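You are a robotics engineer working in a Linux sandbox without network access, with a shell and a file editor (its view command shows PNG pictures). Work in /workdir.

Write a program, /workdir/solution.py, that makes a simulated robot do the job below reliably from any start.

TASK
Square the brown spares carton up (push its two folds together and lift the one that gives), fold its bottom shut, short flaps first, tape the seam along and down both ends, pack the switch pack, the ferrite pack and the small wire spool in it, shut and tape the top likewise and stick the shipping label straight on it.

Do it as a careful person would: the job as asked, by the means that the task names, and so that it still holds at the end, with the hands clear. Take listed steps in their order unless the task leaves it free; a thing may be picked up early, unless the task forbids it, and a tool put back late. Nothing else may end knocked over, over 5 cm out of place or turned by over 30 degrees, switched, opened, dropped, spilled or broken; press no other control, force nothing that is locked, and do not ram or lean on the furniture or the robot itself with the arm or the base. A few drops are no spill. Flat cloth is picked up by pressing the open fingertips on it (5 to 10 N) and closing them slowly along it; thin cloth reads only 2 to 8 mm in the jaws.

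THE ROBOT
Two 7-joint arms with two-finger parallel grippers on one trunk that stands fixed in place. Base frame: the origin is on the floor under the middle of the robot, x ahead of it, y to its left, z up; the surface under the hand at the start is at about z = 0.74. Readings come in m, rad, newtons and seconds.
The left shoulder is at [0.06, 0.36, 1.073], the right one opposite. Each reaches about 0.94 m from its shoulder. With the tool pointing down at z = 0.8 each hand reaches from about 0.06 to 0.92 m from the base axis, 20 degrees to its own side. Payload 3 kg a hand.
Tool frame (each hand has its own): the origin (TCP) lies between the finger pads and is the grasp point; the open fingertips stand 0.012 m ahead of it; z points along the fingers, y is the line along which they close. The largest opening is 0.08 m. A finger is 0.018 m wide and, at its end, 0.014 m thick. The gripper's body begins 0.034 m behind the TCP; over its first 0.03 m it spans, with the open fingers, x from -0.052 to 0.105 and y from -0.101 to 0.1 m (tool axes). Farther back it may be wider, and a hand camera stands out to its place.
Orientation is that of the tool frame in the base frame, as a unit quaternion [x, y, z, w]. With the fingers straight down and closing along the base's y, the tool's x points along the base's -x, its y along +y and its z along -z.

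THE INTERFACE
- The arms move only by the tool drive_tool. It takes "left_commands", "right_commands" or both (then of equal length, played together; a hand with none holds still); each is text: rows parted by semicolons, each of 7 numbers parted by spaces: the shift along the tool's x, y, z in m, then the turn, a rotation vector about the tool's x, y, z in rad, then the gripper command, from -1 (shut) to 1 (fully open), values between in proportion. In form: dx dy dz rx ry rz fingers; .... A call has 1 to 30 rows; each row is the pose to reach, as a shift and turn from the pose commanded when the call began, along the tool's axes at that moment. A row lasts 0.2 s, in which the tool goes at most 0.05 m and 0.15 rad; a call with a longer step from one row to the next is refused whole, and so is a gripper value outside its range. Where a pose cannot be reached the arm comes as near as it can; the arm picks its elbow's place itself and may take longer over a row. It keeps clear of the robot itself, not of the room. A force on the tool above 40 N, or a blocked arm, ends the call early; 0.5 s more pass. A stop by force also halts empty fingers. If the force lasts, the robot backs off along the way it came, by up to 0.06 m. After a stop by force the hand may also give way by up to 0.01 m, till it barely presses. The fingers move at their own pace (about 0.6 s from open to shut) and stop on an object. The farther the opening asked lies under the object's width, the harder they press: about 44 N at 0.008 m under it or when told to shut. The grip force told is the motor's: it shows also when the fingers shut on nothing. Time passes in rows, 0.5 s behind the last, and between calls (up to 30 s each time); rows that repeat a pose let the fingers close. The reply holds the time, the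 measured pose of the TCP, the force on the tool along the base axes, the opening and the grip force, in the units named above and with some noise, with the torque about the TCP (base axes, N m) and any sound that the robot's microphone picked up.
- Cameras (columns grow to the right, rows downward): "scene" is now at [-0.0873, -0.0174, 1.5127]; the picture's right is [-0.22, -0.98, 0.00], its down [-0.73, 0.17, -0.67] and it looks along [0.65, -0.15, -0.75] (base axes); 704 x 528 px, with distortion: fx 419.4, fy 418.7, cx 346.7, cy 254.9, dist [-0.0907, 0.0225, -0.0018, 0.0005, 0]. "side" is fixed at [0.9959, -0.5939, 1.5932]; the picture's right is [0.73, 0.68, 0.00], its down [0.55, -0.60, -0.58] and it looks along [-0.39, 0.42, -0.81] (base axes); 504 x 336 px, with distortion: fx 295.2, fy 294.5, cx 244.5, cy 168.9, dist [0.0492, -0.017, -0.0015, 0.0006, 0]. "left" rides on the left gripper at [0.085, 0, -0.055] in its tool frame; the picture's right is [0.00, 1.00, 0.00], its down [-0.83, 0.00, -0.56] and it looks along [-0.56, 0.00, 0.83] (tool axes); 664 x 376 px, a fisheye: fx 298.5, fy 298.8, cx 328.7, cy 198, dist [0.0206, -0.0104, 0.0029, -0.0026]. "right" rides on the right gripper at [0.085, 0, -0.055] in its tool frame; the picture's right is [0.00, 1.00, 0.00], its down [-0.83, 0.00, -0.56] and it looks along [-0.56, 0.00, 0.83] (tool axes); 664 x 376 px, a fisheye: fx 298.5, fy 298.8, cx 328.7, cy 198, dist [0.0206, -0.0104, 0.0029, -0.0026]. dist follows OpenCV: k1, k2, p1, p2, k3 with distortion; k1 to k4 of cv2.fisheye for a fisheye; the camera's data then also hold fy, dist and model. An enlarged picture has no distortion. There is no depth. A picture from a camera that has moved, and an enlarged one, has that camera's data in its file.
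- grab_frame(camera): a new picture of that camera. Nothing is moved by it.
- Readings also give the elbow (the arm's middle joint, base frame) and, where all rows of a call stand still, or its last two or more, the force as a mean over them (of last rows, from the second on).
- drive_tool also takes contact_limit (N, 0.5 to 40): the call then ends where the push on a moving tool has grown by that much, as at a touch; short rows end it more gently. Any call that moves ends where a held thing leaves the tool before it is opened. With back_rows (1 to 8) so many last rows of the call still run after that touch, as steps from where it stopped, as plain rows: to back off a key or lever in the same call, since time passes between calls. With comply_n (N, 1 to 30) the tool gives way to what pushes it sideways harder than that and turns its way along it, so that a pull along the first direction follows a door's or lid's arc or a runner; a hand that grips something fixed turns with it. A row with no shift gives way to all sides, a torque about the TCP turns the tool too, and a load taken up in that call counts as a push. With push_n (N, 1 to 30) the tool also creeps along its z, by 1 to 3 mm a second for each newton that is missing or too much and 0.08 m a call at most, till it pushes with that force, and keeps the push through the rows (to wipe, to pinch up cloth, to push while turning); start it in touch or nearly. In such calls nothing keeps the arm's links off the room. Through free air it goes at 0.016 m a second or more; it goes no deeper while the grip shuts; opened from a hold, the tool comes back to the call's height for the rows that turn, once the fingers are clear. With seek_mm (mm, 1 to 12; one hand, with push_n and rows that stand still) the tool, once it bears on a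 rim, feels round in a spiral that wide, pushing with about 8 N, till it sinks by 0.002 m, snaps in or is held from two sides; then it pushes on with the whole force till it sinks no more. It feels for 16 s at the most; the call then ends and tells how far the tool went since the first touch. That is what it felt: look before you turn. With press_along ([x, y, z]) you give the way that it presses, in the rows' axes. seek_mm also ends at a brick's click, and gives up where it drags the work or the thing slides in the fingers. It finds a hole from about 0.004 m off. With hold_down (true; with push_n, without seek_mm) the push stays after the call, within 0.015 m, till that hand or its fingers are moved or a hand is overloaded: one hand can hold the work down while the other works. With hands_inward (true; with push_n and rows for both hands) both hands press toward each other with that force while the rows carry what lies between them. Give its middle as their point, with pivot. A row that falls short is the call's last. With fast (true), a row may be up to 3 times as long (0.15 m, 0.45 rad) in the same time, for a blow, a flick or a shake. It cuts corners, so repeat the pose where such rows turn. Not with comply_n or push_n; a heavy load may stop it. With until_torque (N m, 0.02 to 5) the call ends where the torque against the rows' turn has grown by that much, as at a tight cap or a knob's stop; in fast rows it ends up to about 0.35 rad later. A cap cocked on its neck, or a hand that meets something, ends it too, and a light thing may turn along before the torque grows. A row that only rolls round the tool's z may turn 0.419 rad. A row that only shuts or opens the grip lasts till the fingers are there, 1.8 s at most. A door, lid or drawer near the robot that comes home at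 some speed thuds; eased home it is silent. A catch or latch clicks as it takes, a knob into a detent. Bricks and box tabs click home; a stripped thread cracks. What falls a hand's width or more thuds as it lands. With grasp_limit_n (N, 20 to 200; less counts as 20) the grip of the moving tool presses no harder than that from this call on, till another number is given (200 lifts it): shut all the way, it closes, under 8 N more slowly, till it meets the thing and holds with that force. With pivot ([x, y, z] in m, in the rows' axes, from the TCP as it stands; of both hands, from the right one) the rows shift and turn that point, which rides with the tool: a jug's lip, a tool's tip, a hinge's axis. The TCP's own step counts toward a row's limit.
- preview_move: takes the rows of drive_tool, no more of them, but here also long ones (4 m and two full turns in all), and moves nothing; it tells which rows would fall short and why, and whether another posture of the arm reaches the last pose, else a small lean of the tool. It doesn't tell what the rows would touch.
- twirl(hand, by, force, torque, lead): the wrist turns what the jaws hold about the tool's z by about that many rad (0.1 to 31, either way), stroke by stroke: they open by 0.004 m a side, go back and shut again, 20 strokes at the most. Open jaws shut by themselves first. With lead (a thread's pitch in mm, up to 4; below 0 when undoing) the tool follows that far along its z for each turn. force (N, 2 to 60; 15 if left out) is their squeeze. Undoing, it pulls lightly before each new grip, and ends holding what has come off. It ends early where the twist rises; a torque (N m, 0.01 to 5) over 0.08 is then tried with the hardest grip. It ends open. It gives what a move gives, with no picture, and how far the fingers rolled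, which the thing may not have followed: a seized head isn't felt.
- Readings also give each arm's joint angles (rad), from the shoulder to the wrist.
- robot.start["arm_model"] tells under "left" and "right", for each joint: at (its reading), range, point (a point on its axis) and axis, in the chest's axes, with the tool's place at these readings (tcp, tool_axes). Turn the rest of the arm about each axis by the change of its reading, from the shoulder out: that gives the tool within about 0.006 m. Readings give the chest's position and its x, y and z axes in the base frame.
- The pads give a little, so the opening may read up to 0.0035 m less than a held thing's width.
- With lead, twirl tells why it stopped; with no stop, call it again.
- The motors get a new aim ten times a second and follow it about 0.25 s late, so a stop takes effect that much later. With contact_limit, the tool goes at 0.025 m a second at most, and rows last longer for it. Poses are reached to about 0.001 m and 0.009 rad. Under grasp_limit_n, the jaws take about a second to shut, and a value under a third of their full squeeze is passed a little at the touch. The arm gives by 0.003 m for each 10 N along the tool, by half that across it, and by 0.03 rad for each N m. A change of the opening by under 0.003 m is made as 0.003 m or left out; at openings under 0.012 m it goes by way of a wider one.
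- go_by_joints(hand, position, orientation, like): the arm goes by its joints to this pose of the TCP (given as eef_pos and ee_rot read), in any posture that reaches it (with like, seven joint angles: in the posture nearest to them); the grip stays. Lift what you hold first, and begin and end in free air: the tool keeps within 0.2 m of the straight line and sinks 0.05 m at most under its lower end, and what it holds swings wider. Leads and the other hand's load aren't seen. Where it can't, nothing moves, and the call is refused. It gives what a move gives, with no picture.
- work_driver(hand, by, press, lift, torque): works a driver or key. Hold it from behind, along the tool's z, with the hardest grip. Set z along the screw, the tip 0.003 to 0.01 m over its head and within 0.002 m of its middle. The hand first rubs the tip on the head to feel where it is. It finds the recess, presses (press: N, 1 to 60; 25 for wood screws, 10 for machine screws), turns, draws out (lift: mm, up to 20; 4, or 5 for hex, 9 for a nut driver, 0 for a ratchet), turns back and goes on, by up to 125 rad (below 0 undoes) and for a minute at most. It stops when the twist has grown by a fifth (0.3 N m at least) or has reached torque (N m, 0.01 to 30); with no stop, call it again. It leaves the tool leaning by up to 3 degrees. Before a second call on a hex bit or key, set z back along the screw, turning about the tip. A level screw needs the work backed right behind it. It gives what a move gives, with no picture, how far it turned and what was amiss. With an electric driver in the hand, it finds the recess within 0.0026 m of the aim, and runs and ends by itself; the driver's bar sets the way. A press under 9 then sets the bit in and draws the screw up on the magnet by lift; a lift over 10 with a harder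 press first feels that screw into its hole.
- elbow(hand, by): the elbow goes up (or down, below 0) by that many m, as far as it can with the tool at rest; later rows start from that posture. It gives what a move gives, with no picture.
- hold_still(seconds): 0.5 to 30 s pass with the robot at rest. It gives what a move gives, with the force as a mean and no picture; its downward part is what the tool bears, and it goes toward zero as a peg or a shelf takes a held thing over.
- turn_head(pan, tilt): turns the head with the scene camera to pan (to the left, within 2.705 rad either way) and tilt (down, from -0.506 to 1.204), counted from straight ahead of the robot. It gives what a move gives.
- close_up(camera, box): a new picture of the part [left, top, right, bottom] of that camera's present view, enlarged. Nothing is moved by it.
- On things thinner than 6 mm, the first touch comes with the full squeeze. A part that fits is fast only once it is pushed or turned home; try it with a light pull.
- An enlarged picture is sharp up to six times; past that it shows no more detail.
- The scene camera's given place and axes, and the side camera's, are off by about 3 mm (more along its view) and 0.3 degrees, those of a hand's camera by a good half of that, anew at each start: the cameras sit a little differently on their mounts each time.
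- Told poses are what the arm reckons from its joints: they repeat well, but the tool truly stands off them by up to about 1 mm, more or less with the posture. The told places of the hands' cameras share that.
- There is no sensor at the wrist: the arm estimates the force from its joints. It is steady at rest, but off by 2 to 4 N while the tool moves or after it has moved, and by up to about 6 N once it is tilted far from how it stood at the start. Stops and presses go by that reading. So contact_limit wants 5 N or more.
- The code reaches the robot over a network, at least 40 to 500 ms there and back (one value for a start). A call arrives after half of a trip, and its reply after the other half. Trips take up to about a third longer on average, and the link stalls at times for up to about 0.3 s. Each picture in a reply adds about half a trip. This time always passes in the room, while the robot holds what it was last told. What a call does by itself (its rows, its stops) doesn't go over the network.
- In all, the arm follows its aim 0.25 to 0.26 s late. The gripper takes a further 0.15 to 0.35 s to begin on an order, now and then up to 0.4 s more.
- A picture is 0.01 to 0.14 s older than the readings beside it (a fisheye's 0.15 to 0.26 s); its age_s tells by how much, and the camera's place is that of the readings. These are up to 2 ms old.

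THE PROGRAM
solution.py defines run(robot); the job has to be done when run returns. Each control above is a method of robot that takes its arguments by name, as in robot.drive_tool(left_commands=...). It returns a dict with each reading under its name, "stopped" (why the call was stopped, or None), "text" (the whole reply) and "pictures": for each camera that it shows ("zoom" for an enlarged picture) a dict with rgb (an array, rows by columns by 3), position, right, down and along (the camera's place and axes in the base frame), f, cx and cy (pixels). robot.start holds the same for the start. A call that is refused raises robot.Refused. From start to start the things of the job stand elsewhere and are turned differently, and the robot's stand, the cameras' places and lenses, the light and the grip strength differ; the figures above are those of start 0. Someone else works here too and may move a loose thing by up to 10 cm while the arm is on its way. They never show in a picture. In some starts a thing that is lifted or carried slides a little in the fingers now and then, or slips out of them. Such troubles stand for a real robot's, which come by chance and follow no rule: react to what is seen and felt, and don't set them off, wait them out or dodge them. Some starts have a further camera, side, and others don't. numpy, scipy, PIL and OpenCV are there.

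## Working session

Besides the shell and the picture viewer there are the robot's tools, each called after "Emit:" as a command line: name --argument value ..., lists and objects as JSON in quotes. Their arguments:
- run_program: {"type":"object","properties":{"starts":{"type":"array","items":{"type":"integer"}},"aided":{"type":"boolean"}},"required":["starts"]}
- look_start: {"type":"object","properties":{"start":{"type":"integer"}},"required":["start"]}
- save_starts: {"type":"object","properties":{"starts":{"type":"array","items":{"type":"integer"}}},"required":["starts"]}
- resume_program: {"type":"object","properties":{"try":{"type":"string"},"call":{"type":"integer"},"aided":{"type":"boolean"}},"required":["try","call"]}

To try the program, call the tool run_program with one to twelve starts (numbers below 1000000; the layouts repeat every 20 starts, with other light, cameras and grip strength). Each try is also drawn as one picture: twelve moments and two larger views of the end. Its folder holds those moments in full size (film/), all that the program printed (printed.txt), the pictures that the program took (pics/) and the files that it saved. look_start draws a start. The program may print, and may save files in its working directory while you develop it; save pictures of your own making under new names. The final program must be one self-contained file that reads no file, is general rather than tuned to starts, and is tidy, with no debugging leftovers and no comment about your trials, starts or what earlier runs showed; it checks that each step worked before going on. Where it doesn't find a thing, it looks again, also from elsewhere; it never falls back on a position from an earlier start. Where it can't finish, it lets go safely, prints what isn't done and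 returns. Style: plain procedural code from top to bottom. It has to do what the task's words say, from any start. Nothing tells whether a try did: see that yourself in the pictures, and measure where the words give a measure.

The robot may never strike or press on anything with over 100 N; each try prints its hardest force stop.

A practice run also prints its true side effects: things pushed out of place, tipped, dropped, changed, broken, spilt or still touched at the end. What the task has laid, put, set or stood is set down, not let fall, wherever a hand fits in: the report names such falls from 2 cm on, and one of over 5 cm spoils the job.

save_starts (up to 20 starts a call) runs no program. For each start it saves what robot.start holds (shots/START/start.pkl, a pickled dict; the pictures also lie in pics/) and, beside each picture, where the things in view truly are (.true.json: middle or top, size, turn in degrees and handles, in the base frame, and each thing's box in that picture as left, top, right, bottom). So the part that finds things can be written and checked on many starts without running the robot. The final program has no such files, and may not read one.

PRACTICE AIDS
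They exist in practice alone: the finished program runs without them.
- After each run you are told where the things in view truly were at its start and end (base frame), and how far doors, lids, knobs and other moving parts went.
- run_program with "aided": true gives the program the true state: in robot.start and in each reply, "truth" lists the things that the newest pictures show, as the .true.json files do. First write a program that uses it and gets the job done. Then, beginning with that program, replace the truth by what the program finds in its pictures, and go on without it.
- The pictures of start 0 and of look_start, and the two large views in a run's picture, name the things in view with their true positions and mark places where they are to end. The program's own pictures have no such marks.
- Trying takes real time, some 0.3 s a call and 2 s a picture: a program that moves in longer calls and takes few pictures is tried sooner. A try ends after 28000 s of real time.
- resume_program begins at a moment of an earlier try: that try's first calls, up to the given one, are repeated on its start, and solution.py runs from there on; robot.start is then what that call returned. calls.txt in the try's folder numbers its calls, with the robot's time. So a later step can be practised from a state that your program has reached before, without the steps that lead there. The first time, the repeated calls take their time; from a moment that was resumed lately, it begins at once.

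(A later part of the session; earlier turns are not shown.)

```bash
cd /workdir && ls dev && cat mk2.sh && cat dev/p1_motion.py
```

```text
aided.py
caps.py
dbg.py
dry.py
dry2.py
e1.py
e10.py
e11.py
e12.py
e13.py
e14.py
e15.py
e16.py
e17.py
e18.py
e19.py
e2.py
e20.py
e21.py
e22.py
e23.py
e24.py
e25.py
e26.py
e27.py
e28.py
e29.py
e3.py
e30.py
e31.py
e32.py
e33.py
e34.py
e35.py
e36.py
e37.py
e38.py
e4.py
e5.py
e6.py
e7.py
e8.py
e9.py
fitik.py
fitik2.py
kin.py
lib0.py
old
p1_motion.py
p2_vision.py
p3_job.py
r1.py
rect.py
sheet.py
steps.py
study1.py
t1.py
t10.py
t11.py
t12.py
t13.py
t14.py
t15.py
t16.py
t17.py
t2.py
t20.py
t21.py
t22.py
t23.py
t24.py
t25.py
t26.py
t27.py
t28.py
t3.py
t4.py
t5.py
t6.py
t7.py
t8.py
t9.py
util.py
vutil.py
x1.py
x2.py
x3.py
x4.py
#!/bin/bash
# mk2.sh exp.py ["python tail"]
cd /workdir; cat dev/p1_motion.py dev/p2_vision.py dev/p3_job.py dev/aided.py dev/dbg.py dev/$1 > solution.py
echo "$2" >> solution.py
python3 -c "import ast;ast.parse(open('solution.py').read())"
"""Sets up, tapes, packs, closes and labels the brown spares carton with two arms."""
import itertools

import cv2
import numpy as np
from scipy.optimize import least_squares
from scipy.spatial.transform import Rotation

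X, Y, Z = np.eye(3)
HANDS = ('left', 'right')
SIDE = {'left': 1, 'right': -1}
OTHER = {'left': 'right', 'right': 'left'}
TABLE = 0.74

# The carton, from hinge to hinge; its rim stands high while it rests on its top flaps.
HALF_LENGTH, HALF_WIDTH, FLAP, SKIN = 0.1117, 0.0767, 0.075, 0.00175
HIGH_RIM, LOW_RIM, TALL = 0.167, 0.091, 0.169

state = {}  # the robot, its last reply, and what each hand was last told
room = {}   # where the things of the job were last seen
lies = {}   # and in which of their forms they lay
box = {}    # the carton's foot point, axes (x along the seam) and rim height


# ---------------------------------------------------------------- geometry

def vec(*values):
    return np.array(values, float)


def unit(v):
    return np.asarray(v, float) / np.linalg.norm(v)


def rot(axis, degrees):
    return Rotation.from_rotvec(unit(axis) * np.radians(degrees)).as_matrix()


def sincos(degrees):
    return np.sin(np.radians(degrees)), np.cos(np.radians(degrees))


def bearing(v):
    return np.degrees(np.arctan2(v[1], v[0]))


def wrap(angle, period=360):
    return (angle + period / 2) % period - period / 2


def tool(fingers, closing):
    z = unit(fingers)
    y = unit(closing - z * (closing @ z))
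    return np.stack([np.cross(y, z), y, z], 1)


def lean(camera_side, degrees=0, toward=None):
    """Fingers down with the camera on the given side; the wrist then leans toward a level direction."""
    toward = camera_side if toward is None else toward
    return rot(np.cross(Z, toward), degrees) @ tool(-Z, np.cross(-Z, camera_side))


def turn_between(a, b):
    return cv2.Rodrigues(a.T @ b)[0].ravel()


def mix(a, b, share):
    return a[0] + (b[0] - a[0]) * share, a[1] @ cv2.Rodrigues(turn_between(a[1], b[1]) * share)[0]


def shifted(pose, by):
    return pose[0] + by, pose[1]


def up(pose, by):
    return shifted(pose, by * Z)


def back(pose, by):
    return shifted(pose, -by * pose[1][:, 2])


def on_box(*point):
    return box['foot'] + box['axes'] @ vec(*point)


def placed(pose):
    return on_box(*pose[0]), box['axes'] @ pose[1]


# ---------------------------------------------------------------- moving the hands

def check(holds, trouble):
    if not holds:
        raise RuntimeError(trouble)


def call(name, **arguments):
    try:
        reply = getattr(state['robot'], name)(**arguments)
    except state['robot'].Refused as refusal:
        raise RuntimeError('a move was refused (%s)' % refusal)
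    if 'left_eef_pos' in reply:
        state['reply'] = reply
    return reply


def reading(hand, name):
    return np.array(state['reply'][hand + '_' + name])


def pose_of(hand):
    return reading(hand, 'eef_pos'), Rotation.from_quat(reading(hand, 'ee_rot')).as_matrix()


def force(hand):
    return reading(hand, 'ft_force')


def aim(hand):
    return state['aim'][hand]


def play(paths, grips=None, slack=0.008, **options):
    """Drives the hands through their poses, one row a pose."""
    state['grip'].update(grips or {})
    count = max(len(path) for path in paths.values())
    for first in range(0, count, 30):
        commands, ends = {}, {}
        for hand, path in paths.items():
            rows = (path + path[-1:] * count)[first:min(count, first + 30)]
            origin, axes = aim(hand)
            commands[hand + '_commands'] = ';'.join(
                ' '.join('%.5f' % v for v in [*axes.T @ (p - origin), *turn_between(axes, r), state['grip'][hand]])
                for p, r in rows)
            ends[hand] = rows[-1]
        reply = call('drive_tool', **commands, **options)
        state['aim'].update(ends)
        state['heard'] += ''.join(line for line in reply['text'].split('\n') if 'heard' in line)
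        missed = max(np.linalg.norm(aim(hand)[0] - pose_of(hand)[0]) for hand in paths)
        if reply['stopped'] or ('out of reach' in reply['text'] and missed > slack):
            state['aim'].update({hand: pose_of(hand) for hand in HANDS})
            if reply['stopped'] and 'contact_limit' in options:
                return reply
            raise RuntimeError('a move ended early (%s)' % (reply['stopped'] or 'out of reach'))
    for hand in paths:
        (point, axes), free = pose_of(hand), np.linalg.norm(force(hand)) < 5.5
        if free and np.linalg.norm(turn_between(aim(hand)[1], axes)) > 0.03:
            state['aim'][hand] = point, axes
        elif 'push_n' in options or (free and np.linalg.norm(aim(hand)[0] - point) > 0.0025):
            state['aim'][hand] = point, aim(hand)[1]
    return reply


def legs(goals, step, turn):
    """The hands' ways with equally many poses each, and the number of steps that each leg takes."""
    count = max(len(way) for way in goals.values())
    ways = {hand: way + way[-1:] * (count - len(way)) for hand, way in goals.items()}
    steps = [max(max(np.linalg.norm(way[i + 1][0] - way[i][0]) / step,
                     np.linalg.norm(turn_between(way[i][1], way[i + 1][1])) / turn, 1e-6) for way in ways.values())
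             for i in range(count - 1)]
    return ways, np.array(steps)


def go(goals, grips=None, step=0.045, **options):
    """Moves the hands together through their lists of poses, easing in and out."""
    ways, steps = legs({hand: [aim(hand)] + way for hand, way in goals.items()}, step, 0.14 * min(1, step / 0.02) ** 0.5)
    ends = np.r_[0, np.cumsum(steps)]
    pace = [0.5] + [1.0] * max(0, int(np.ceil(ends[-1] - 1.2))) + [0.5, 0.2]
    marks = np.cumsum(pace) / sum(pace) * ends[-1]
    leg = np.clip(np.searchsorted(ends, marks) - 1, 0, len(steps) - 1)
    return play({hand: [mix(way[i], way[i + 1], (mark - ends[i]) / steps[i]) for i, mark in zip(leg, marks)]
                 for hand, way in ways.items()}, grips, **options)


def move(hand, *poses, grip=None, **options):
    return go({hand: list(poses)}, None if grip is None else {hand: grip}, **options)


def set_grips(grips, **options):
    return play({hand: [aim(hand)] * 2 for hand in grips}, grips, **options)


def bear_down(hand, newtons):
    """The hand presses down where it is, and keeps pressing till it is next moved."""
    way = [float(v) for v in aim(hand)[1].T @ -Z]
    play({hand: [aim(hand)] * 8}, push_n=newtons, press_along=way, hold_down=True)


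# ---------------------------------------------------------------- choosing the arms' postures

# Each link's length, offset and twist (modified Denavit-Hartenberg), and its shape as rods with a radius.
LINKS = [(0, 0.333, 0), (0, 0, -1), (0, 0.316, 1), (0.0825, 0, 1), (-0.0825, 0.384, -1), (0, 0, 1), (0.088, 0, 1)]
SENSE = {'left': vec(-1, 1, -1, -1, -1, -1, -1), 'right': vec(1, 1, 1, -1, 1, -1, 1)}
RODS = [(0, (0, 0, -.2), (0, 0, -.05), .075), (1, (0, 0, -.06), (0, 0, .06), .075),
        (2, (0, 0, -.22), (0, 0, -.07), .06), (3, (0, 0, -.06), (0, 0, .06), .06), (4, (0, 0, -.31), (0, 0, -.21), .06),
        (4, (0, .08, -.2), (0, .08, -.06), .028), (4, (0, .04, 0), (0, .08, 0), .048), (5, (0, 0, -.03), (0, 0, .012), .048),
        (6, (0, 0, -.04), (0, 0, .07), .044), (7, (0, -.08, -.07), (0, .08, -.07), .028),
        (7, (-.036, 0, -.068), (.094, 0, -.07), .018)]
BALLS = np.array([(link, *p, radius) for link, a, b, radius in RODS
                  for p in np.linspace(a, b, 2 + int(np.linalg.norm(np.subtract(a, b)) / 0.04))])


def link_frames(hand, angles):
    """The frames of the seven links and of the tool, for each row of joint angles."""
    angles = angles * SENSE[hand] + vec(0, 0, 0, 0, 0, np.pi, -SIDE[hand] * np.pi / 4)
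    frame, frames = np.eye(4), []
    frame[:3, 3] = 0.06, 0.36 * SIDE[hand], 0.74
    for (length, offset, twist), angle in zip(LINKS, angles.T):
        c, s, level = np.cos(angle), np.sin(angle), 1 - abs(twist)
        link = np.zeros((len(angle), 4, 4))
        link[:, 0, 0], link[:, 0, 1], link[:, 1, 0], link[:, 1, 1] = c, -s, s * level, c * level
        link[:, 2, 0], link[:, 2, 1] = s * twist, c * twist
        link[:, :3, 2], link[:, :, 3] = (0, -twist, level), (length, -offset * twist, offset * level, 1)
        frame = frame @ link
        frames.append(frame)
    flange = np.eye(4)
    flange[:3, :3], flange[2, 3] = rot(Z, -135 * SIDE[hand]), 0.207
    return np.stack(frames + [frame @ flange], 1)


def reach(hand, angles, pose, rounds):
    """Takes each posture to the pose by the least joint motion, as the arm does; also gives the miss."""
    for _ in range(rounds):
        frames = link_frames(hand, angles)
        tcp = frames[:, 7, :3, 3]
        miss = np.c_[pose[0] - tcp, Rotation.from_matrix(pose[1] @ frames[:, 7, :3, :3].transpose(0, 2, 1)).as_rotvec()]
        axes = frames[:, :7, :3, 2] * SENSE[hand][:, None]
        gain = np.concatenate([np.cross(axes, tcp[:, None] - frames[:, :7, :3, 3]), axes], 2)
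        change = (gain @ np.linalg.solve(gain.transpose(0, 2, 1) @ gain + 1e-4 * np.eye(6), miss[..., None]))[..., 0]
        angles = angles + change * np.minimum(1, 0.4 / (abs(change).max(1, keepdims=True) + 1e-9))
    return angles, np.linalg.norm(miss[:, :3], axis=1)


def arm_balls(hand, angles):
    frames = link_frames(hand, angles)[:, BALLS[:, 0].astype(int)]
    return (frames[..., :3, :3] @ BALLS[:, 1:4, None])[..., 0] + frames[..., :3, 3]


def room_gap(points):
    """How far the points lie from the things on the table, the carton and the instruction board."""
    local = (points - box['foot']) @ box['axes']
    carton = np.linalg.norm(np.maximum(abs(local) - vec(0.12, 0.12, box['top']), 0), axis=-1)
    board = (room['back'] - points[..., 0]) * 0.94 + (points[..., 2] - TABLE) * 0.34
    return np.minimum(np.minimum(points[..., 2] - TABLE - 0.05, carton), np.maximum(board, points[..., 2] - TABLE - 0.27))


def lack(value, wanted):
    return (np.maximum(0, wanted - value) / wanted) ** 2


def follow(hand, angles, way):
    """Follows the way from each posture; gives the postures on it and a cost for all that gets tight."""
    limits = state['limits']
    trail, cost = [], np.zeros((5, len(angles)))
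    for pose in way:
        before = angles
        angles, miss = reach(hand, angles, pose, 3)
        margin = np.minimum(angles - limits[:, 0], limits[:, 1] - angles).min(1)
        links = abs(BALLS[:, 0] - 3.5) < 2
        gap = (room_gap(arm_balls(hand, angles)[:, links]) - BALLS[links, 4]).min(1)
        cost = np.maximum(cost, [lack(margin, 0.3) + 4 * lack(margin, 0.15), lack(gap, 0.04), lack(0.9 - abs(angles - before).max(1), 0.6),
                                 np.minimum(miss / 0.002, 10) ** 2, 0.3 * lack(angles[:, 5] + 0.5, 0.8) + lack(angles[:, 3] - 0.47, 0.5)])
        trail.append(angles)
    return np.array(trail), cost.sum(0)


def postures(hand, pose):
    """The arm's different postures that reach the pose."""
    seeds = np.array([(-0.8 * roll, 0.2, roll, 2.2, twist, 0.9, spin)
                      for roll in np.linspace(-1.8, 1.8, 10) for twist in (-1.3, 0, 1.3) for spin in (-2.6, -0.8, 1.0)])
    angles, miss = reach(hand, seeds, pose, 25)
    limits, found = state['limits'], []
    angles[:, 6] = wrap(angles[:, 6] - limits[6].mean(), 2 * np.pi) + limits[6].mean()
    for q in angles[(miss < 0.001) & (np.minimum(angles - limits[:, 0], limits[:, 1] - angles).min(1) > 0.1)]:
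        if all(abs(q - other).max() > 0.15 for other in found):
            found.append(q)
    return np.array(found).reshape(-1, 7)


def dense(goals):
    ways, steps = legs(goals, 0.05, 0.2)
    return {hand: way[:1] + [mix(a, b, share) for a, b, n in zip(way, way[1:], np.ceil(steps).astype(int))
                             for share in np.arange(1, n + 1) / n] for hand, way in ways.items()}


def aloft(pose):
    """The pose raised so that the whole hand clears the carton."""
    low = min((pose[1] @ vec(*p))[2] for p in [(0, 0, .012), (.11, 0, -.055), (-.052, 0, -.05), (0, .1, -.034), (0, -.1, -.034)])
    return up(pose, max(0, TABLE + max(box['top'], 0.1) + 0.02 - low - pose[0][2]))


def parked(hand, axes):
    return vec(0.45, 0.3 * SIDE[hand], 1.17), axes


def lookout(hand, *point):
    """A pose from which the hand's camera looks in on the carton, drawn toward the shoulder where that is far."""
    point, axes = placed((vec(*point), lean(SIDE[hand] * Y)))
    away = point - vec(0.06, 0.36 * SIDE[hand], point[2])
    return point - unit(away) * max(0, np.linalg.norm(away) - 0.68), axes


def crossing(hand, start, goal, paired):
    """The way over the top; hands that go together turn while they are well apart."""
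    start, goal = aloft(start), aloft(goal)
    apart = [shifted(pose, max(0, 0.17 - SIDE[hand] * (pose[0] - box['foot'])[1]) * SIDE[hand] * Y) for pose in (start, goal)]
    return [start] + (apart if paired else []) + [goal]


def plan(goals, alone=False):
    """The least cost of following the ways, and for each hand the posture to begin from (None: as it stands)."""
    work, options = dense(goals), {}
    for hand in HANDS:
        now = reading(hand, 'joint angles')[None]
        if hand not in goals:
            options[hand] = [(0, None, now)]
            continue
        entry, rest = work[hand][0], parked(hand, work[hand][0][1])
        options[hand] = []
        for angles, start in ((now, aim(hand)), (postures(hand, rest), rest)):
            if len(angles):
                lead = dense({hand: [start] + crossing(hand, start, entry, len(goals) > 1) + [entry]})[hand]
                trail, cost = follow(hand, angles, lead + work[hand])
                cost += 0.02 * abs(trail[-1, :, 2]) + (0 if angles is now else 0.1)
                options[hand] += [(cost[i], None if angles is now else angles[i], trail[-len(work[hand]):, i])
                                  for i in np.argsort(cost)[:10]]
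    balls = {hand: [arm_balls(hand, trail[::2]) for _, _, trail in options[hand]] for hand in HANDS}
    best = (np.inf, {})
    for (left, a), (right, b) in itertools.product(*(zip(options[hand], balls[hand]) for hand in HANDS)):
        if left[0] + right[0] < best[0]:
            gaps = np.linalg.norm(a[:, :, None] - b[:, None], axis=-1) - BALLS[:, 4] - BALLS[:, 4, None]
            cost = left[0] + right[0] + (0 if alone else 2 * lack(gaps.min(), 0.05))
            if cost < best[0]:
                best = cost, {'left': left[1], 'right': right[1]}
    return best


def easiest(goals_for, choices):
    """The first choice whose ways the arms follow with ease, or else the best of them."""
    costs = {}
    for choice in choices:
        costs[choice] = plan(goals_for(*choice))[0]
        if costs[choice] < 0.5:
            break
    return min(costs, key=costs.get)


def by_joints(hand, pose, like):
    call('go_by_joints', hand=hand, position=[float(v) for v in pose[0]], like=[float(v) for v in like],
         orientation=[float(v) for v in Rotation.from_matrix(pose[1]).as_quat()])
    state['aim'][hand] = pose


def rise(hands):
    """Takes the hands straight up till they clear the carton, and on toward their own sides."""
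    go({hand: [aloft(aim(hand)), mix(aloft(aim(hand)), parked(hand, aim(hand)[1]), 0.7)] for hand in hands}, slack=0.1)


def bring(goals, grips=None):
    """Brings the hands over the top to the first pose of their ways, in postures that suit the whole ways."""
    starts = plan(goals)[1]
    changed = [hand for hand in goals if starts[hand] is not None]
    if changed:
        rise(changed)
    for hand in changed:
        by_joints(hand, parked(hand, goals[hand][0][1]), starts[hand])
    go({hand: crossing(hand, aim(hand), way[0], len(goals) > 1) + way[:1] for hand, way in goals.items()}, grips)


def clear_away(*hands):
    """Takes free hands up and out to their sides, where they hide and hinder nothing."""
    for hand in hands:
        aside = vec(0.4, 0.6 * SIDE[hand], 1.15), lean(-X)
        if np.linalg.norm(aim(hand)[0] - aside[0]) > 0.02:
            rise([hand])
            by_joints(hand, aside, [-0.6, -0.45, 0.0, 2.32, 0.0, 1.27, -0.6])
```

```bash
cd /workdir && cat dev/p2_vision.py
```

```text
# ---------------------------------------------------------------- seeing
#
# A thing is a set of slabs (a centre and three half edges each) that follow from its values: x, y, turn, and
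# for the carton its shear and flap angles. It is found by laying its outline on the colour edges in pictures.

BROWN, ORANGE, RED = vec(1, 0, -1), vec(0.7, -0.7, 0), vec(0.7, -1.4, 0.7)
BLUE, WHITE = vec(-1, 0, 1), vec(0.4, 0.4, 0.4)


def pixels(picture, points):
    """The columns and rows in which the points show; far outside for points out of view."""
    x, y, z = np.moveaxis((points - picture['position']) @ np.array([picture[k] for k in ('right', 'down', 'along')]).T, -1, 0)
    off = np.hypot(x, y) + 1e-9
    angle, k = np.arctan2(off, z), picture['dist']
    if picture['model'] == 'fisheye':
        scale = angle * np.polyval([*k[::-1], 1], angle ** 2) / off
        x, y, shown = x * scale, y * scale, angle < 1.08
    else:
        x, y, shown = x / z, y / z, angle < 1
        r2 = x * x + y * y
        scale = np.polyval([k[4], k[1], k[0], 1], r2)
        x, y = x * scale + 2 * k[2] * x * y + k[3] * (r2 + 2 * x * x), y * scale + k[2] * (r2 + 2 * y * y) + 2 * k[3] * x * y
    return np.float32(np.where(shown, [picture['cx'] + picture['f'] * x, picture['cy'] + picture['fy'] * y], -9999))


def pictures_of(*cameras):
    """New pictures, each with the logarithm of its colours; that is NaN where an arm is in the way."""
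    pictures = [dict(call('grab_frame', camera=camera)['pictures'][camera], name=camera) for camera in cameras]
    for picture in pictures:
        picture['log'] = np.log(cv2.GaussianBlur(picture['rgb'].astype(np.float32), (0, 0), 0.7) + 8)
        for hand in set(HANDS) - {picture['name']}:
            centres = arm_balls(hand, reading(hand, 'joint angles')[None])[0]
            sizes = picture['f'] * BALLS[:, 4] / np.linalg.norm(centres - picture['position'], axis=1)
            for (column, row), size in zip(pixels(picture, centres).T, sizes):
                cv2.circle(picture['log'], (int(column), int(row)), int(size), [np.nan] * 3, -1)
    return pictures


def tint_at(picture, colour, points):
    """How strongly the picture shows the colour at the points; NaN where it does not show them."""
    return cv2.remap(picture['log'] @ np.float32(colour), *pixels(picture, points), cv2.INTER_LINEAR, borderValue=np.nan)


def block(centre, size, turn=0):
    return [centre, *(rot(Z, turn) * size / 2).T]


def disc(centre, radius, height):
    return [block(centre, vec(2 * radius * 0.99, 2 * radius * 0.2, height), turn) for turn in np.arange(0, 180, 22.5)]


def on_table(slabs, values):
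    slabs = np.array(slabs) @ rot(Z, values[2]).T
    slabs[:, 0] += (values[0], values[1], TABLE)
    return slabs


def carton_slabs(shear, upper, lower):
    """The carton about the middle of its walls; upper holds the angles of the near, far, left and right flap."""
    s, c = sincos(shear)
    slabs = []
    for (across, along, out, half), angle in zip([(-0.11 * X, 0.075 * vec(c, s, 0), vec(-s, c, 0), 0.042),
                                                  (0.11 * X, 0.075 * vec(c, s, 0), vec(s, -c, 0), 0.042),
                                                  (0.075 * vec(c, s, 0), 0.11 * X, Y, 0.0455),
                                                  (-0.075 * vec(c, s, 0), 0.11 * X, -Y, 0.0455)], upper):
        middle = across + SKIN * out
        slabs.append([middle, along, SKIN * out, half * Z])
        for end, (sf, cf) in ((Z, sincos(angle)), (-Z, sincos(lower))):
            tip = (cf * end - sf * out) * FLAP / 2
            slabs.append([middle + half * end + tip, along * 0.985, SKIN * (cf * out + sf * end), tip])
    return np.array(slabs)


def lying_carton(values):
    s, c = sincos(values[3])
    slabs = carton_slabs(values[3], [0] * 4, 0) @ np.array([-Y, Z, -X])
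    slabs[:, 0] += (0, -0.075 * c, 0.075 * s + 2 * SKIN)
    return on_table(slabs, values)


def standing_carton(values):
    slabs = carton_slabs(values[3], values[4:], 0 if box['rim'] == HIGH_RIM else 90)
    slabs[:, 0, 2] += box['rim'] - 0.0455
    return on_table(slabs, values)


def edge_marks(slabs):
    """Places along all edges: the slab's number, the edge's axis, and the shares of the slab's four vectors."""
    marks = []
    for number, axis in itertools.product(range(len(slabs)), range(3)):
        count = int(np.linalg.norm(slabs[number, 1 + axis]) / 0.004)
        for share, a, b in itertools.product((2 * np.arange(count) + 1) / max(count, 1) - 1, (-1, 1), (-1, 1)):
            marks.append((number, axis, 1, *np.roll((share, a, b), axis)))
    marks = np.array(marks)
    return marks[:, 0].astype(int), marks[:, 1].astype(int), marks[:, 2:]


def rigid(slabs, colour, plain=(), **facts):
    """A form in which a thing may lie; its plain slabs hide others and show no edge of their own."""
    return dict(facts, shape=lambda values: on_table([*slabs, *plain], values), colour=colour, marks=edge_marks(np.array(slabs)))


def pack_forms(colour, length, width, height):
    """A pack flat or on its side, showing by its top alone or as a whole."""
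    return [rigid([block((size[2] - deep / 2) * Z, vec(*size[:2], deep))], colour, size=size)
            for size in (vec(length, width, height), vec(length, height, width)) for deep in (0.001, size[2])]


def gun_form(roll, pitch, height):
    """The tape gun, rolled about its handle; in its own axes x runs from handle to roller and z away from the plate."""
    handle = [block(vec(-0.0875, -0.017, 0), size) for size in (vec(0.131, 0.022, 0.024), vec(0.131, 0.012, 0.034))]
    plate = [[vec(0.0125, -0.003, -0.028), vec(0.0525, -0.004, 0), 0.031 * Y, 0.001 * Z],
             [vec(0.08, -0.014, -0.028), vec(0.0375, -0.0365, 0), vec(0.022, -0.003, 0), 0.001 * Z]]
    axes = rot(Y, pitch) @ rot(X, roll)
    slabs = np.array(handle + disc(vec(0.037, 0.009, 0), 0.054, 0.048) + plate) @ axes.T
    slabs[:, 0, 2] += height
    return rigid(slabs[:-2], ORANGE, slabs[-2:], roll=roll, axes=axes, height=height)


LYING = dict(shape=lying_carton, colour=BROWN, marks=edge_marks(carton_slabs(90, [0] * 4, 0)))
STANDING = dict(LYING, shape=standing_carton)
FORMS = {'switch pack': pack_forms(WHITE, 0.1, 0.052, 0.034),
         'ferrite pack': pack_forms(BLUE, 0.09, 0.05, 0.032),
         'small wire spool': [rigid(disc(0.031 * Z, 0.027, 0.002), WHITE, size=vec(0.054, 0.054, 0.032)),
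                              rigid(np.array(disc(0.027 * Y, 0.023, 0.028)) @ rot(X, 90).T, RED, size=vec(0.054, 0.032, 0.054))],
         'shipping label': [rigid([block(0.075 * Z, vec(0.1, 0.07, 0.001))], WHITE / 2.5)],
         'stuck label': [rigid([block((LOW_RIM + SKIN) * Z, vec(0.1, 0.07, 0.001))], BLUE)],
         'tape gun': [gun_form(0, 0, 0.029), gun_form(180, -6, 0.028), gun_form(90, -6.8, 0.046), gun_form(-90, -20.8, 0.049)]}


def marked(slabs, marks):
    return np.einsum('ij,ijk->ik', marks[2], slabs[marks[0]])


def covered(slabs, eye, points):
    """Whether the lines of sight through the points meet a slab."""
    inverse = np.linalg.inv(slabs[:, 1:])
    origin, ray = (eye - slabs[:, :1]) @ inverse, (points - eye) @ inverse + 1e-12
    a, b = (-1 - origin) / ray, (1 - origin) / ray
    return (np.minimum(a, b).max(2) < np.maximum(a, b).min(2)).any(0)


def outline(slabs, marks, eye):
    """The marks that lie on the thing's outline as seen from the eye: their numbers, places and outward normals."""
    points = marked(slabs, marks)
    normals = np.cross(slabs[marks[0], 1 + marks[1]], points - eye)
    normals /= np.linalg.norm(normals, axis=1, keepdims=True) + 1e-12
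    sides = sum(covered(slabs, eye, points + step * normals) * -np.sign(step) for step in (-0.005, -0.0008, 0.0008, 0.007))
    chosen = np.flatnonzero(abs(sides) == 2)
    return chosen, points[chosen], normals[chosen] * np.sign(sides[chosen, None])


def search(form, pictures, guess, span, turns):
    """The values at which the outline matches best, within span of the guess and at the given turns."""
    step, best = max(0.008, span / 25), (-np.inf, guess)
    shifts = np.array([(x, y, 0) for x, y in itertools.product(np.arange(-span, span + 1e-6, step), repeat=2)])
    for turn in turns:
        values, score = guess + turn * np.eye(len(guess))[2], 0
        for picture in pictures:
            _, points, normals = (a[::1 + len(a) // 60] for a in outline(form['shape'](values), form['marks'], picture['position']))
            inner, outer = (tint_at(picture, form['colour'], points + side * 0.8 * step * normals + shifts[:, None]) for side in (-1, 1))
            score = score + np.nan_to_num(np.interp(inner - outer, [-0.1, 0.3, 1.3, 1.7], [-0.1, 0.3, 0.3, 0.1]), nan=0.05).mean(1)
        if score.max() > best[0]:
            best = score.max(), values + np.r_[shifts[score.argmax(), :2], np.zeros(len(guess) - 2)]
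    return best[1]


def fit(form, pictures, guess, spread):
    """Refines the values and the cameras' small offsets; also gives the share of the outline that is matched."""
    shape, colour, marks, count = form['shape'], form['colour'], form['marks'], len(guess)
    doubt = np.r_[spread, np.repeat([0.008 if p['name'] == 'scene' else 0.0018 for p in pictures], 3)]
    state_of_fit = np.zeros(len(doubt))
    for span in (0.02, 0.014, 0.009, 0.006, 0.004, 0.004):
        values, offsets = guess + (state_of_fit * doubt)[:count], (state_of_fit * doubt)[count:].reshape(-1, 3)
        slabs, rows, misses, shown = shape(values), [], [], 0
        slopes = np.stack([marked(shape(values + 0.01 * d) - slabs, marks) * 100 for d in np.diag(spread)], 1)
        for number, (picture, offset) in enumerate(zip(pictures, offsets)):
            chosen, points, normals = outline(slabs, marks, picture['position'])
            if not len(chosen):
                continue
            steps = np.linspace(-span, span, 41)
            across = (points + offset)[:, None] + steps[:, None] * normals[:, None]
            width = max(span / 6, 0.003 if picture['name'] == 'scene' else 0.001) * normals[:, None]
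            drop = tint_at(picture, colour, across - width) - tint_at(picture, colour, across + width)
            shown += np.isfinite(drop[:, 20]).sum()
            drop = np.nan_to_num(drop)
            peak = (np.minimum(drop, 0.35) + 0.2 * drop - 0.1 * (steps / span) ** 2).argmax(1)
            good = (drop[np.arange(len(peak)), peak] > 0.15) & (abs(peak - 20) < 20)
            row = np.zeros((len(peak), len(doubt)))
            row[:, :count] = np.einsum('ijk,ik->ij', slopes[chosen], normals)
            row[:, count + 3 * number:count + 3 * number + 3] = normals * doubt[count + 3 * number]
            rows.append(row[good])
            misses.append(steps[peak[good]])
        if not rows:
            return guess, 0.0
        rows, misses, change = np.vstack(rows), np.concatenate(misses), 0 * state_of_fit
        for tolerance in span * vec(1, 0.5, 0.3, 0.25, 0.25):
            weighted = rows.T / (1 + ((misses - rows @ change) / tolerance) ** 2) ** 2 / 0.003 ** 2
            change = np.linalg.solve(weighted @ rows + np.eye(len(doubt)), weighted @ misses - state_of_fit)
        state_of_fit = state_of_fit + change
    return guess + (state_of_fit * doubt)[:count], (abs(misses - rows @ change) < 0.002).sum() / max(shown, 20)


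def look_for(choices, spread, cameras, span=0.0, turns=(0,), enough=0.8):
    """Fits each pair of a form and a guess, searching around them if none fits; gives the best values, match and form."""
    state['pictures'] = pictures = pictures_of(*cameras)
    fits = [(*fit(form, pictures, guess, spread), form) for form, guess in choices]
    for form, guess in choices:
        if span and max(match for _, match, _ in fits) < enough:
            fits.append((*fit(form, pictures, search(form, pictures, guess, span, turns), spread), form))
    trace(pictures, fits)
    return max(fits, key=lambda result: result[1])


def face(point):
    ahead = point - vec(-0.1, 0, 1.5)
    call('turn_head', pan=float(np.arctan2(ahead[1], ahead[0])), tilt=float(np.arctan2(-ahead[2], np.hypot(*ahead[:2]))))


def find(name, choices, span, turns):
    """Looks for a thing from the head, then with the hands out of the way, then also from a hand over its place."""
    guess = choices[0][1]
    spread = np.r_[0.02, 0.02, 10, [5] * (len(guess) - 3)]
    hand = 'left' if guess[1] > -0.15 else 'right'
    for cameras, least in ((['scene'], 0.8), (['scene'], 0.7), (['scene', hand], 0.55)):
        if hand in cameras:
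            bring({hand: [(vec(np.clip(guess[0], 0.4, 0.55), guess[1], 1.1), lean(SIDE[hand] * Y))]}, {hand: 1})
        values, match, form = look_for(choices, spread, cameras, span, turns, 0.88)
        if match > least:
            return values, form
        clear_away(*HANDS)
        face(vec(*guess[:2], TABLE))
    raise RuntimeError('the %s was not found' % name)


def find_thing(name, guess, span, turns, forms=None):
    room[name], lies[name] = find(name, [(form, guess) for form in FORMS[name][:forms]], span, turns)


def see_near(name, hand):
    """Looks at a thing from the hand over it; gives how far it lies from where it was thought to."""
    values, match, lies[name] = look_for([(form, room[name]) for form in FORMS[name]], vec(0.02, 0.02, 10), [hand],
                                         0.11, range(-45, 46, 9), 0.7)
    check(match > 0.6, 'the %s is not where it was' % name)
    shift, room[name] = np.linalg.norm((values - room[name])[:2]), values
    return shift


def box_values():
    return vec(*box['foot'][:2], bearing(box['axes'][:, 0]), box['shear'], *box['flaps'])


def put_box(values):
    box.update(foot=vec(*values[:2], TABLE), axes=rot(Z, values[2]), shear=values[3])


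def see_lying(shears, doubt):
    """Looks at the flat or opened carton; gives how far it lies from where it was thought to."""
    before = box['foot']
    values, match, _ = look_for([(LYING, np.r_[box_values()[:3], shear]) for shear in shears], vec(0.02, 0.02, 5, doubt),
                                HANDS + ('scene',), 0.14, range(-30, 31, 6), 0.75)
    check(match > 0.5, 'the carton was not seen lying')
    put_box(values)
    return np.linalg.norm(box['foot'] - before)


def see_standing(hands=HANDS, doubt=(3, 10, 10, 10, 10), others=(), **expected):
    """Looks down on the standing carton from its sides and from the head; others are further ways its flaps may stand."""
    box.update(expected)
    if hands:
        bring({hand: [lookout(hand, 0, 0.12 * SIDE[hand], box['rim'] + 0.19)] for hand in hands}, dict.fromkeys(hands, 1))
    choices = [(STANDING, np.r_[box_values()[:4], flaps]) for flaps in (box['flaps'], *others)]
    values, match, _ = look_for(choices, vec(0.02, 0.02, 5, *doubt), (hands or HANDS) + ('scene',), 0.14, range(-30, 31, 10), 0.65)
    check(match > 0.5, 'the carton was not seen standing')
    put_box(values)
    box['flaps'] = values[4:]


def see_tape():
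    """Looks in from both ends at the seam and the end walls; all along, the tape shows redder than the card beside it."""
    bring({hand: [placed((vec(-0.13 * SIDE[hand], 0, box['rim'] + 0.07), lean(-SIDE[hand] * X, 10)))] for hand in HANDS},
          dict.fromkeys(HANDS, 1))
    see_standing((), (3, 2, 2, 4, 4), flaps=[90] * 4)
    across = np.outer([-0.04, -0.012, 0.012, 0.04], box['axes'][:, 1] + box['axes'][:, 0] / np.tan(np.radians(box['shear'])))
    for hand, picture in zip(HANDS, state['pictures']):
        path = [(u, SKIN) for u in np.arange(0, 0.11, 0.02)] + [(HALF_LENGTH + SKIN, -down) for down in (0.014, 0.033, 0.052)]
        tints = tint_at(picture, ORANGE, np.array([on_box(-SIDE[hand] * u, 0, box['rim'] + z) + across for u, z in path]))
        note('tape %s' % np.round(tints @ vec(-0.5, 0.5, 0.5, -0.5), 2), False)
        check(not (tints @ vec(-0.5, 0.5, 0.5, -0.5) < 0.03).any(), 'the tape has a gap')


def see_inside(name):
    """Where along the carton the latest pictures show the thing's colour in it, if they do."""
    colour, level, least = {'switch pack': (BLUE, -0.3, 60), 'ferrite pack': (BLUE, 0.3, 40), 'small wire spool': (RED, 0.3, 4)}[name]
    grid = np.stack(np.meshgrid(np.arange(-0.1, 0.101, 0.004), np.arange(-0.064, 0.065, 0.004), [0.04]), -1)[:, :, 0]
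    shown = np.zeros(grid.shape[:2], bool)
    for picture in state['pictures']:
        eye = (picture['position'] - box['foot']) @ box['axes']
        at_rim = grid + (eye - grid) * (LOW_RIM - 0.04) / (eye[2] - 0.04)
        shown |= (tint_at(picture, colour, grid @ box['axes'].T + box['foot']) > level) & (abs(at_rim[..., :2]) < (0.104, 0.07)).all(-1)
    note('inside %s %d' % (name, shown.sum()), False)
    return grid[shown, 0].mean() if shown.sum() >= least else None


def see_handle():
    """The tilt of the gun's handle in the jaws, and the place of its front end in the tool's axes, from its outline."""
    picture, = pictures_of('right')
    (point, axes), width = pose_of('right'), 0.022 if reading('right', 'width') < 0.028 else 0.034
    eye = (picture['position'] - point) @ axes

    def red_run(points):
        return np.cumprod(tint_at(picture, RED, points @ axes.T + point) > 0.2, -1).sum(-1) * 0.0001

    middles, steps = np.array([(x, 0, -0.022) for x in np.arange(0.012, 0.07, 0.002)]), np.arange(0, 0.05, 0.0001)[:, None]
    spans = red_run(middles[:, None] + steps * Y) + red_run(middles[:, None] - steps * Y)
    check(spans.min() > 0.01, 'the gun does not sit in the jaws')
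    slope, depth = np.polyfit(*(eye + (middles - eye) * width / spans[:, None]).T[::2], 1)
    ray = middles[0] - red_run(middles[:1, None] - 2 * steps * X) * 2 * X - eye
    end = eye + ray * (depth - 0.005 + slope * eye[0] - eye[2]) / (ray[2] - slope * ray[0])
    return -np.degrees(np.arctan(slope)), vec(end[0], 0, depth + slope * end[0] + 0.0226 - width / 2)
```

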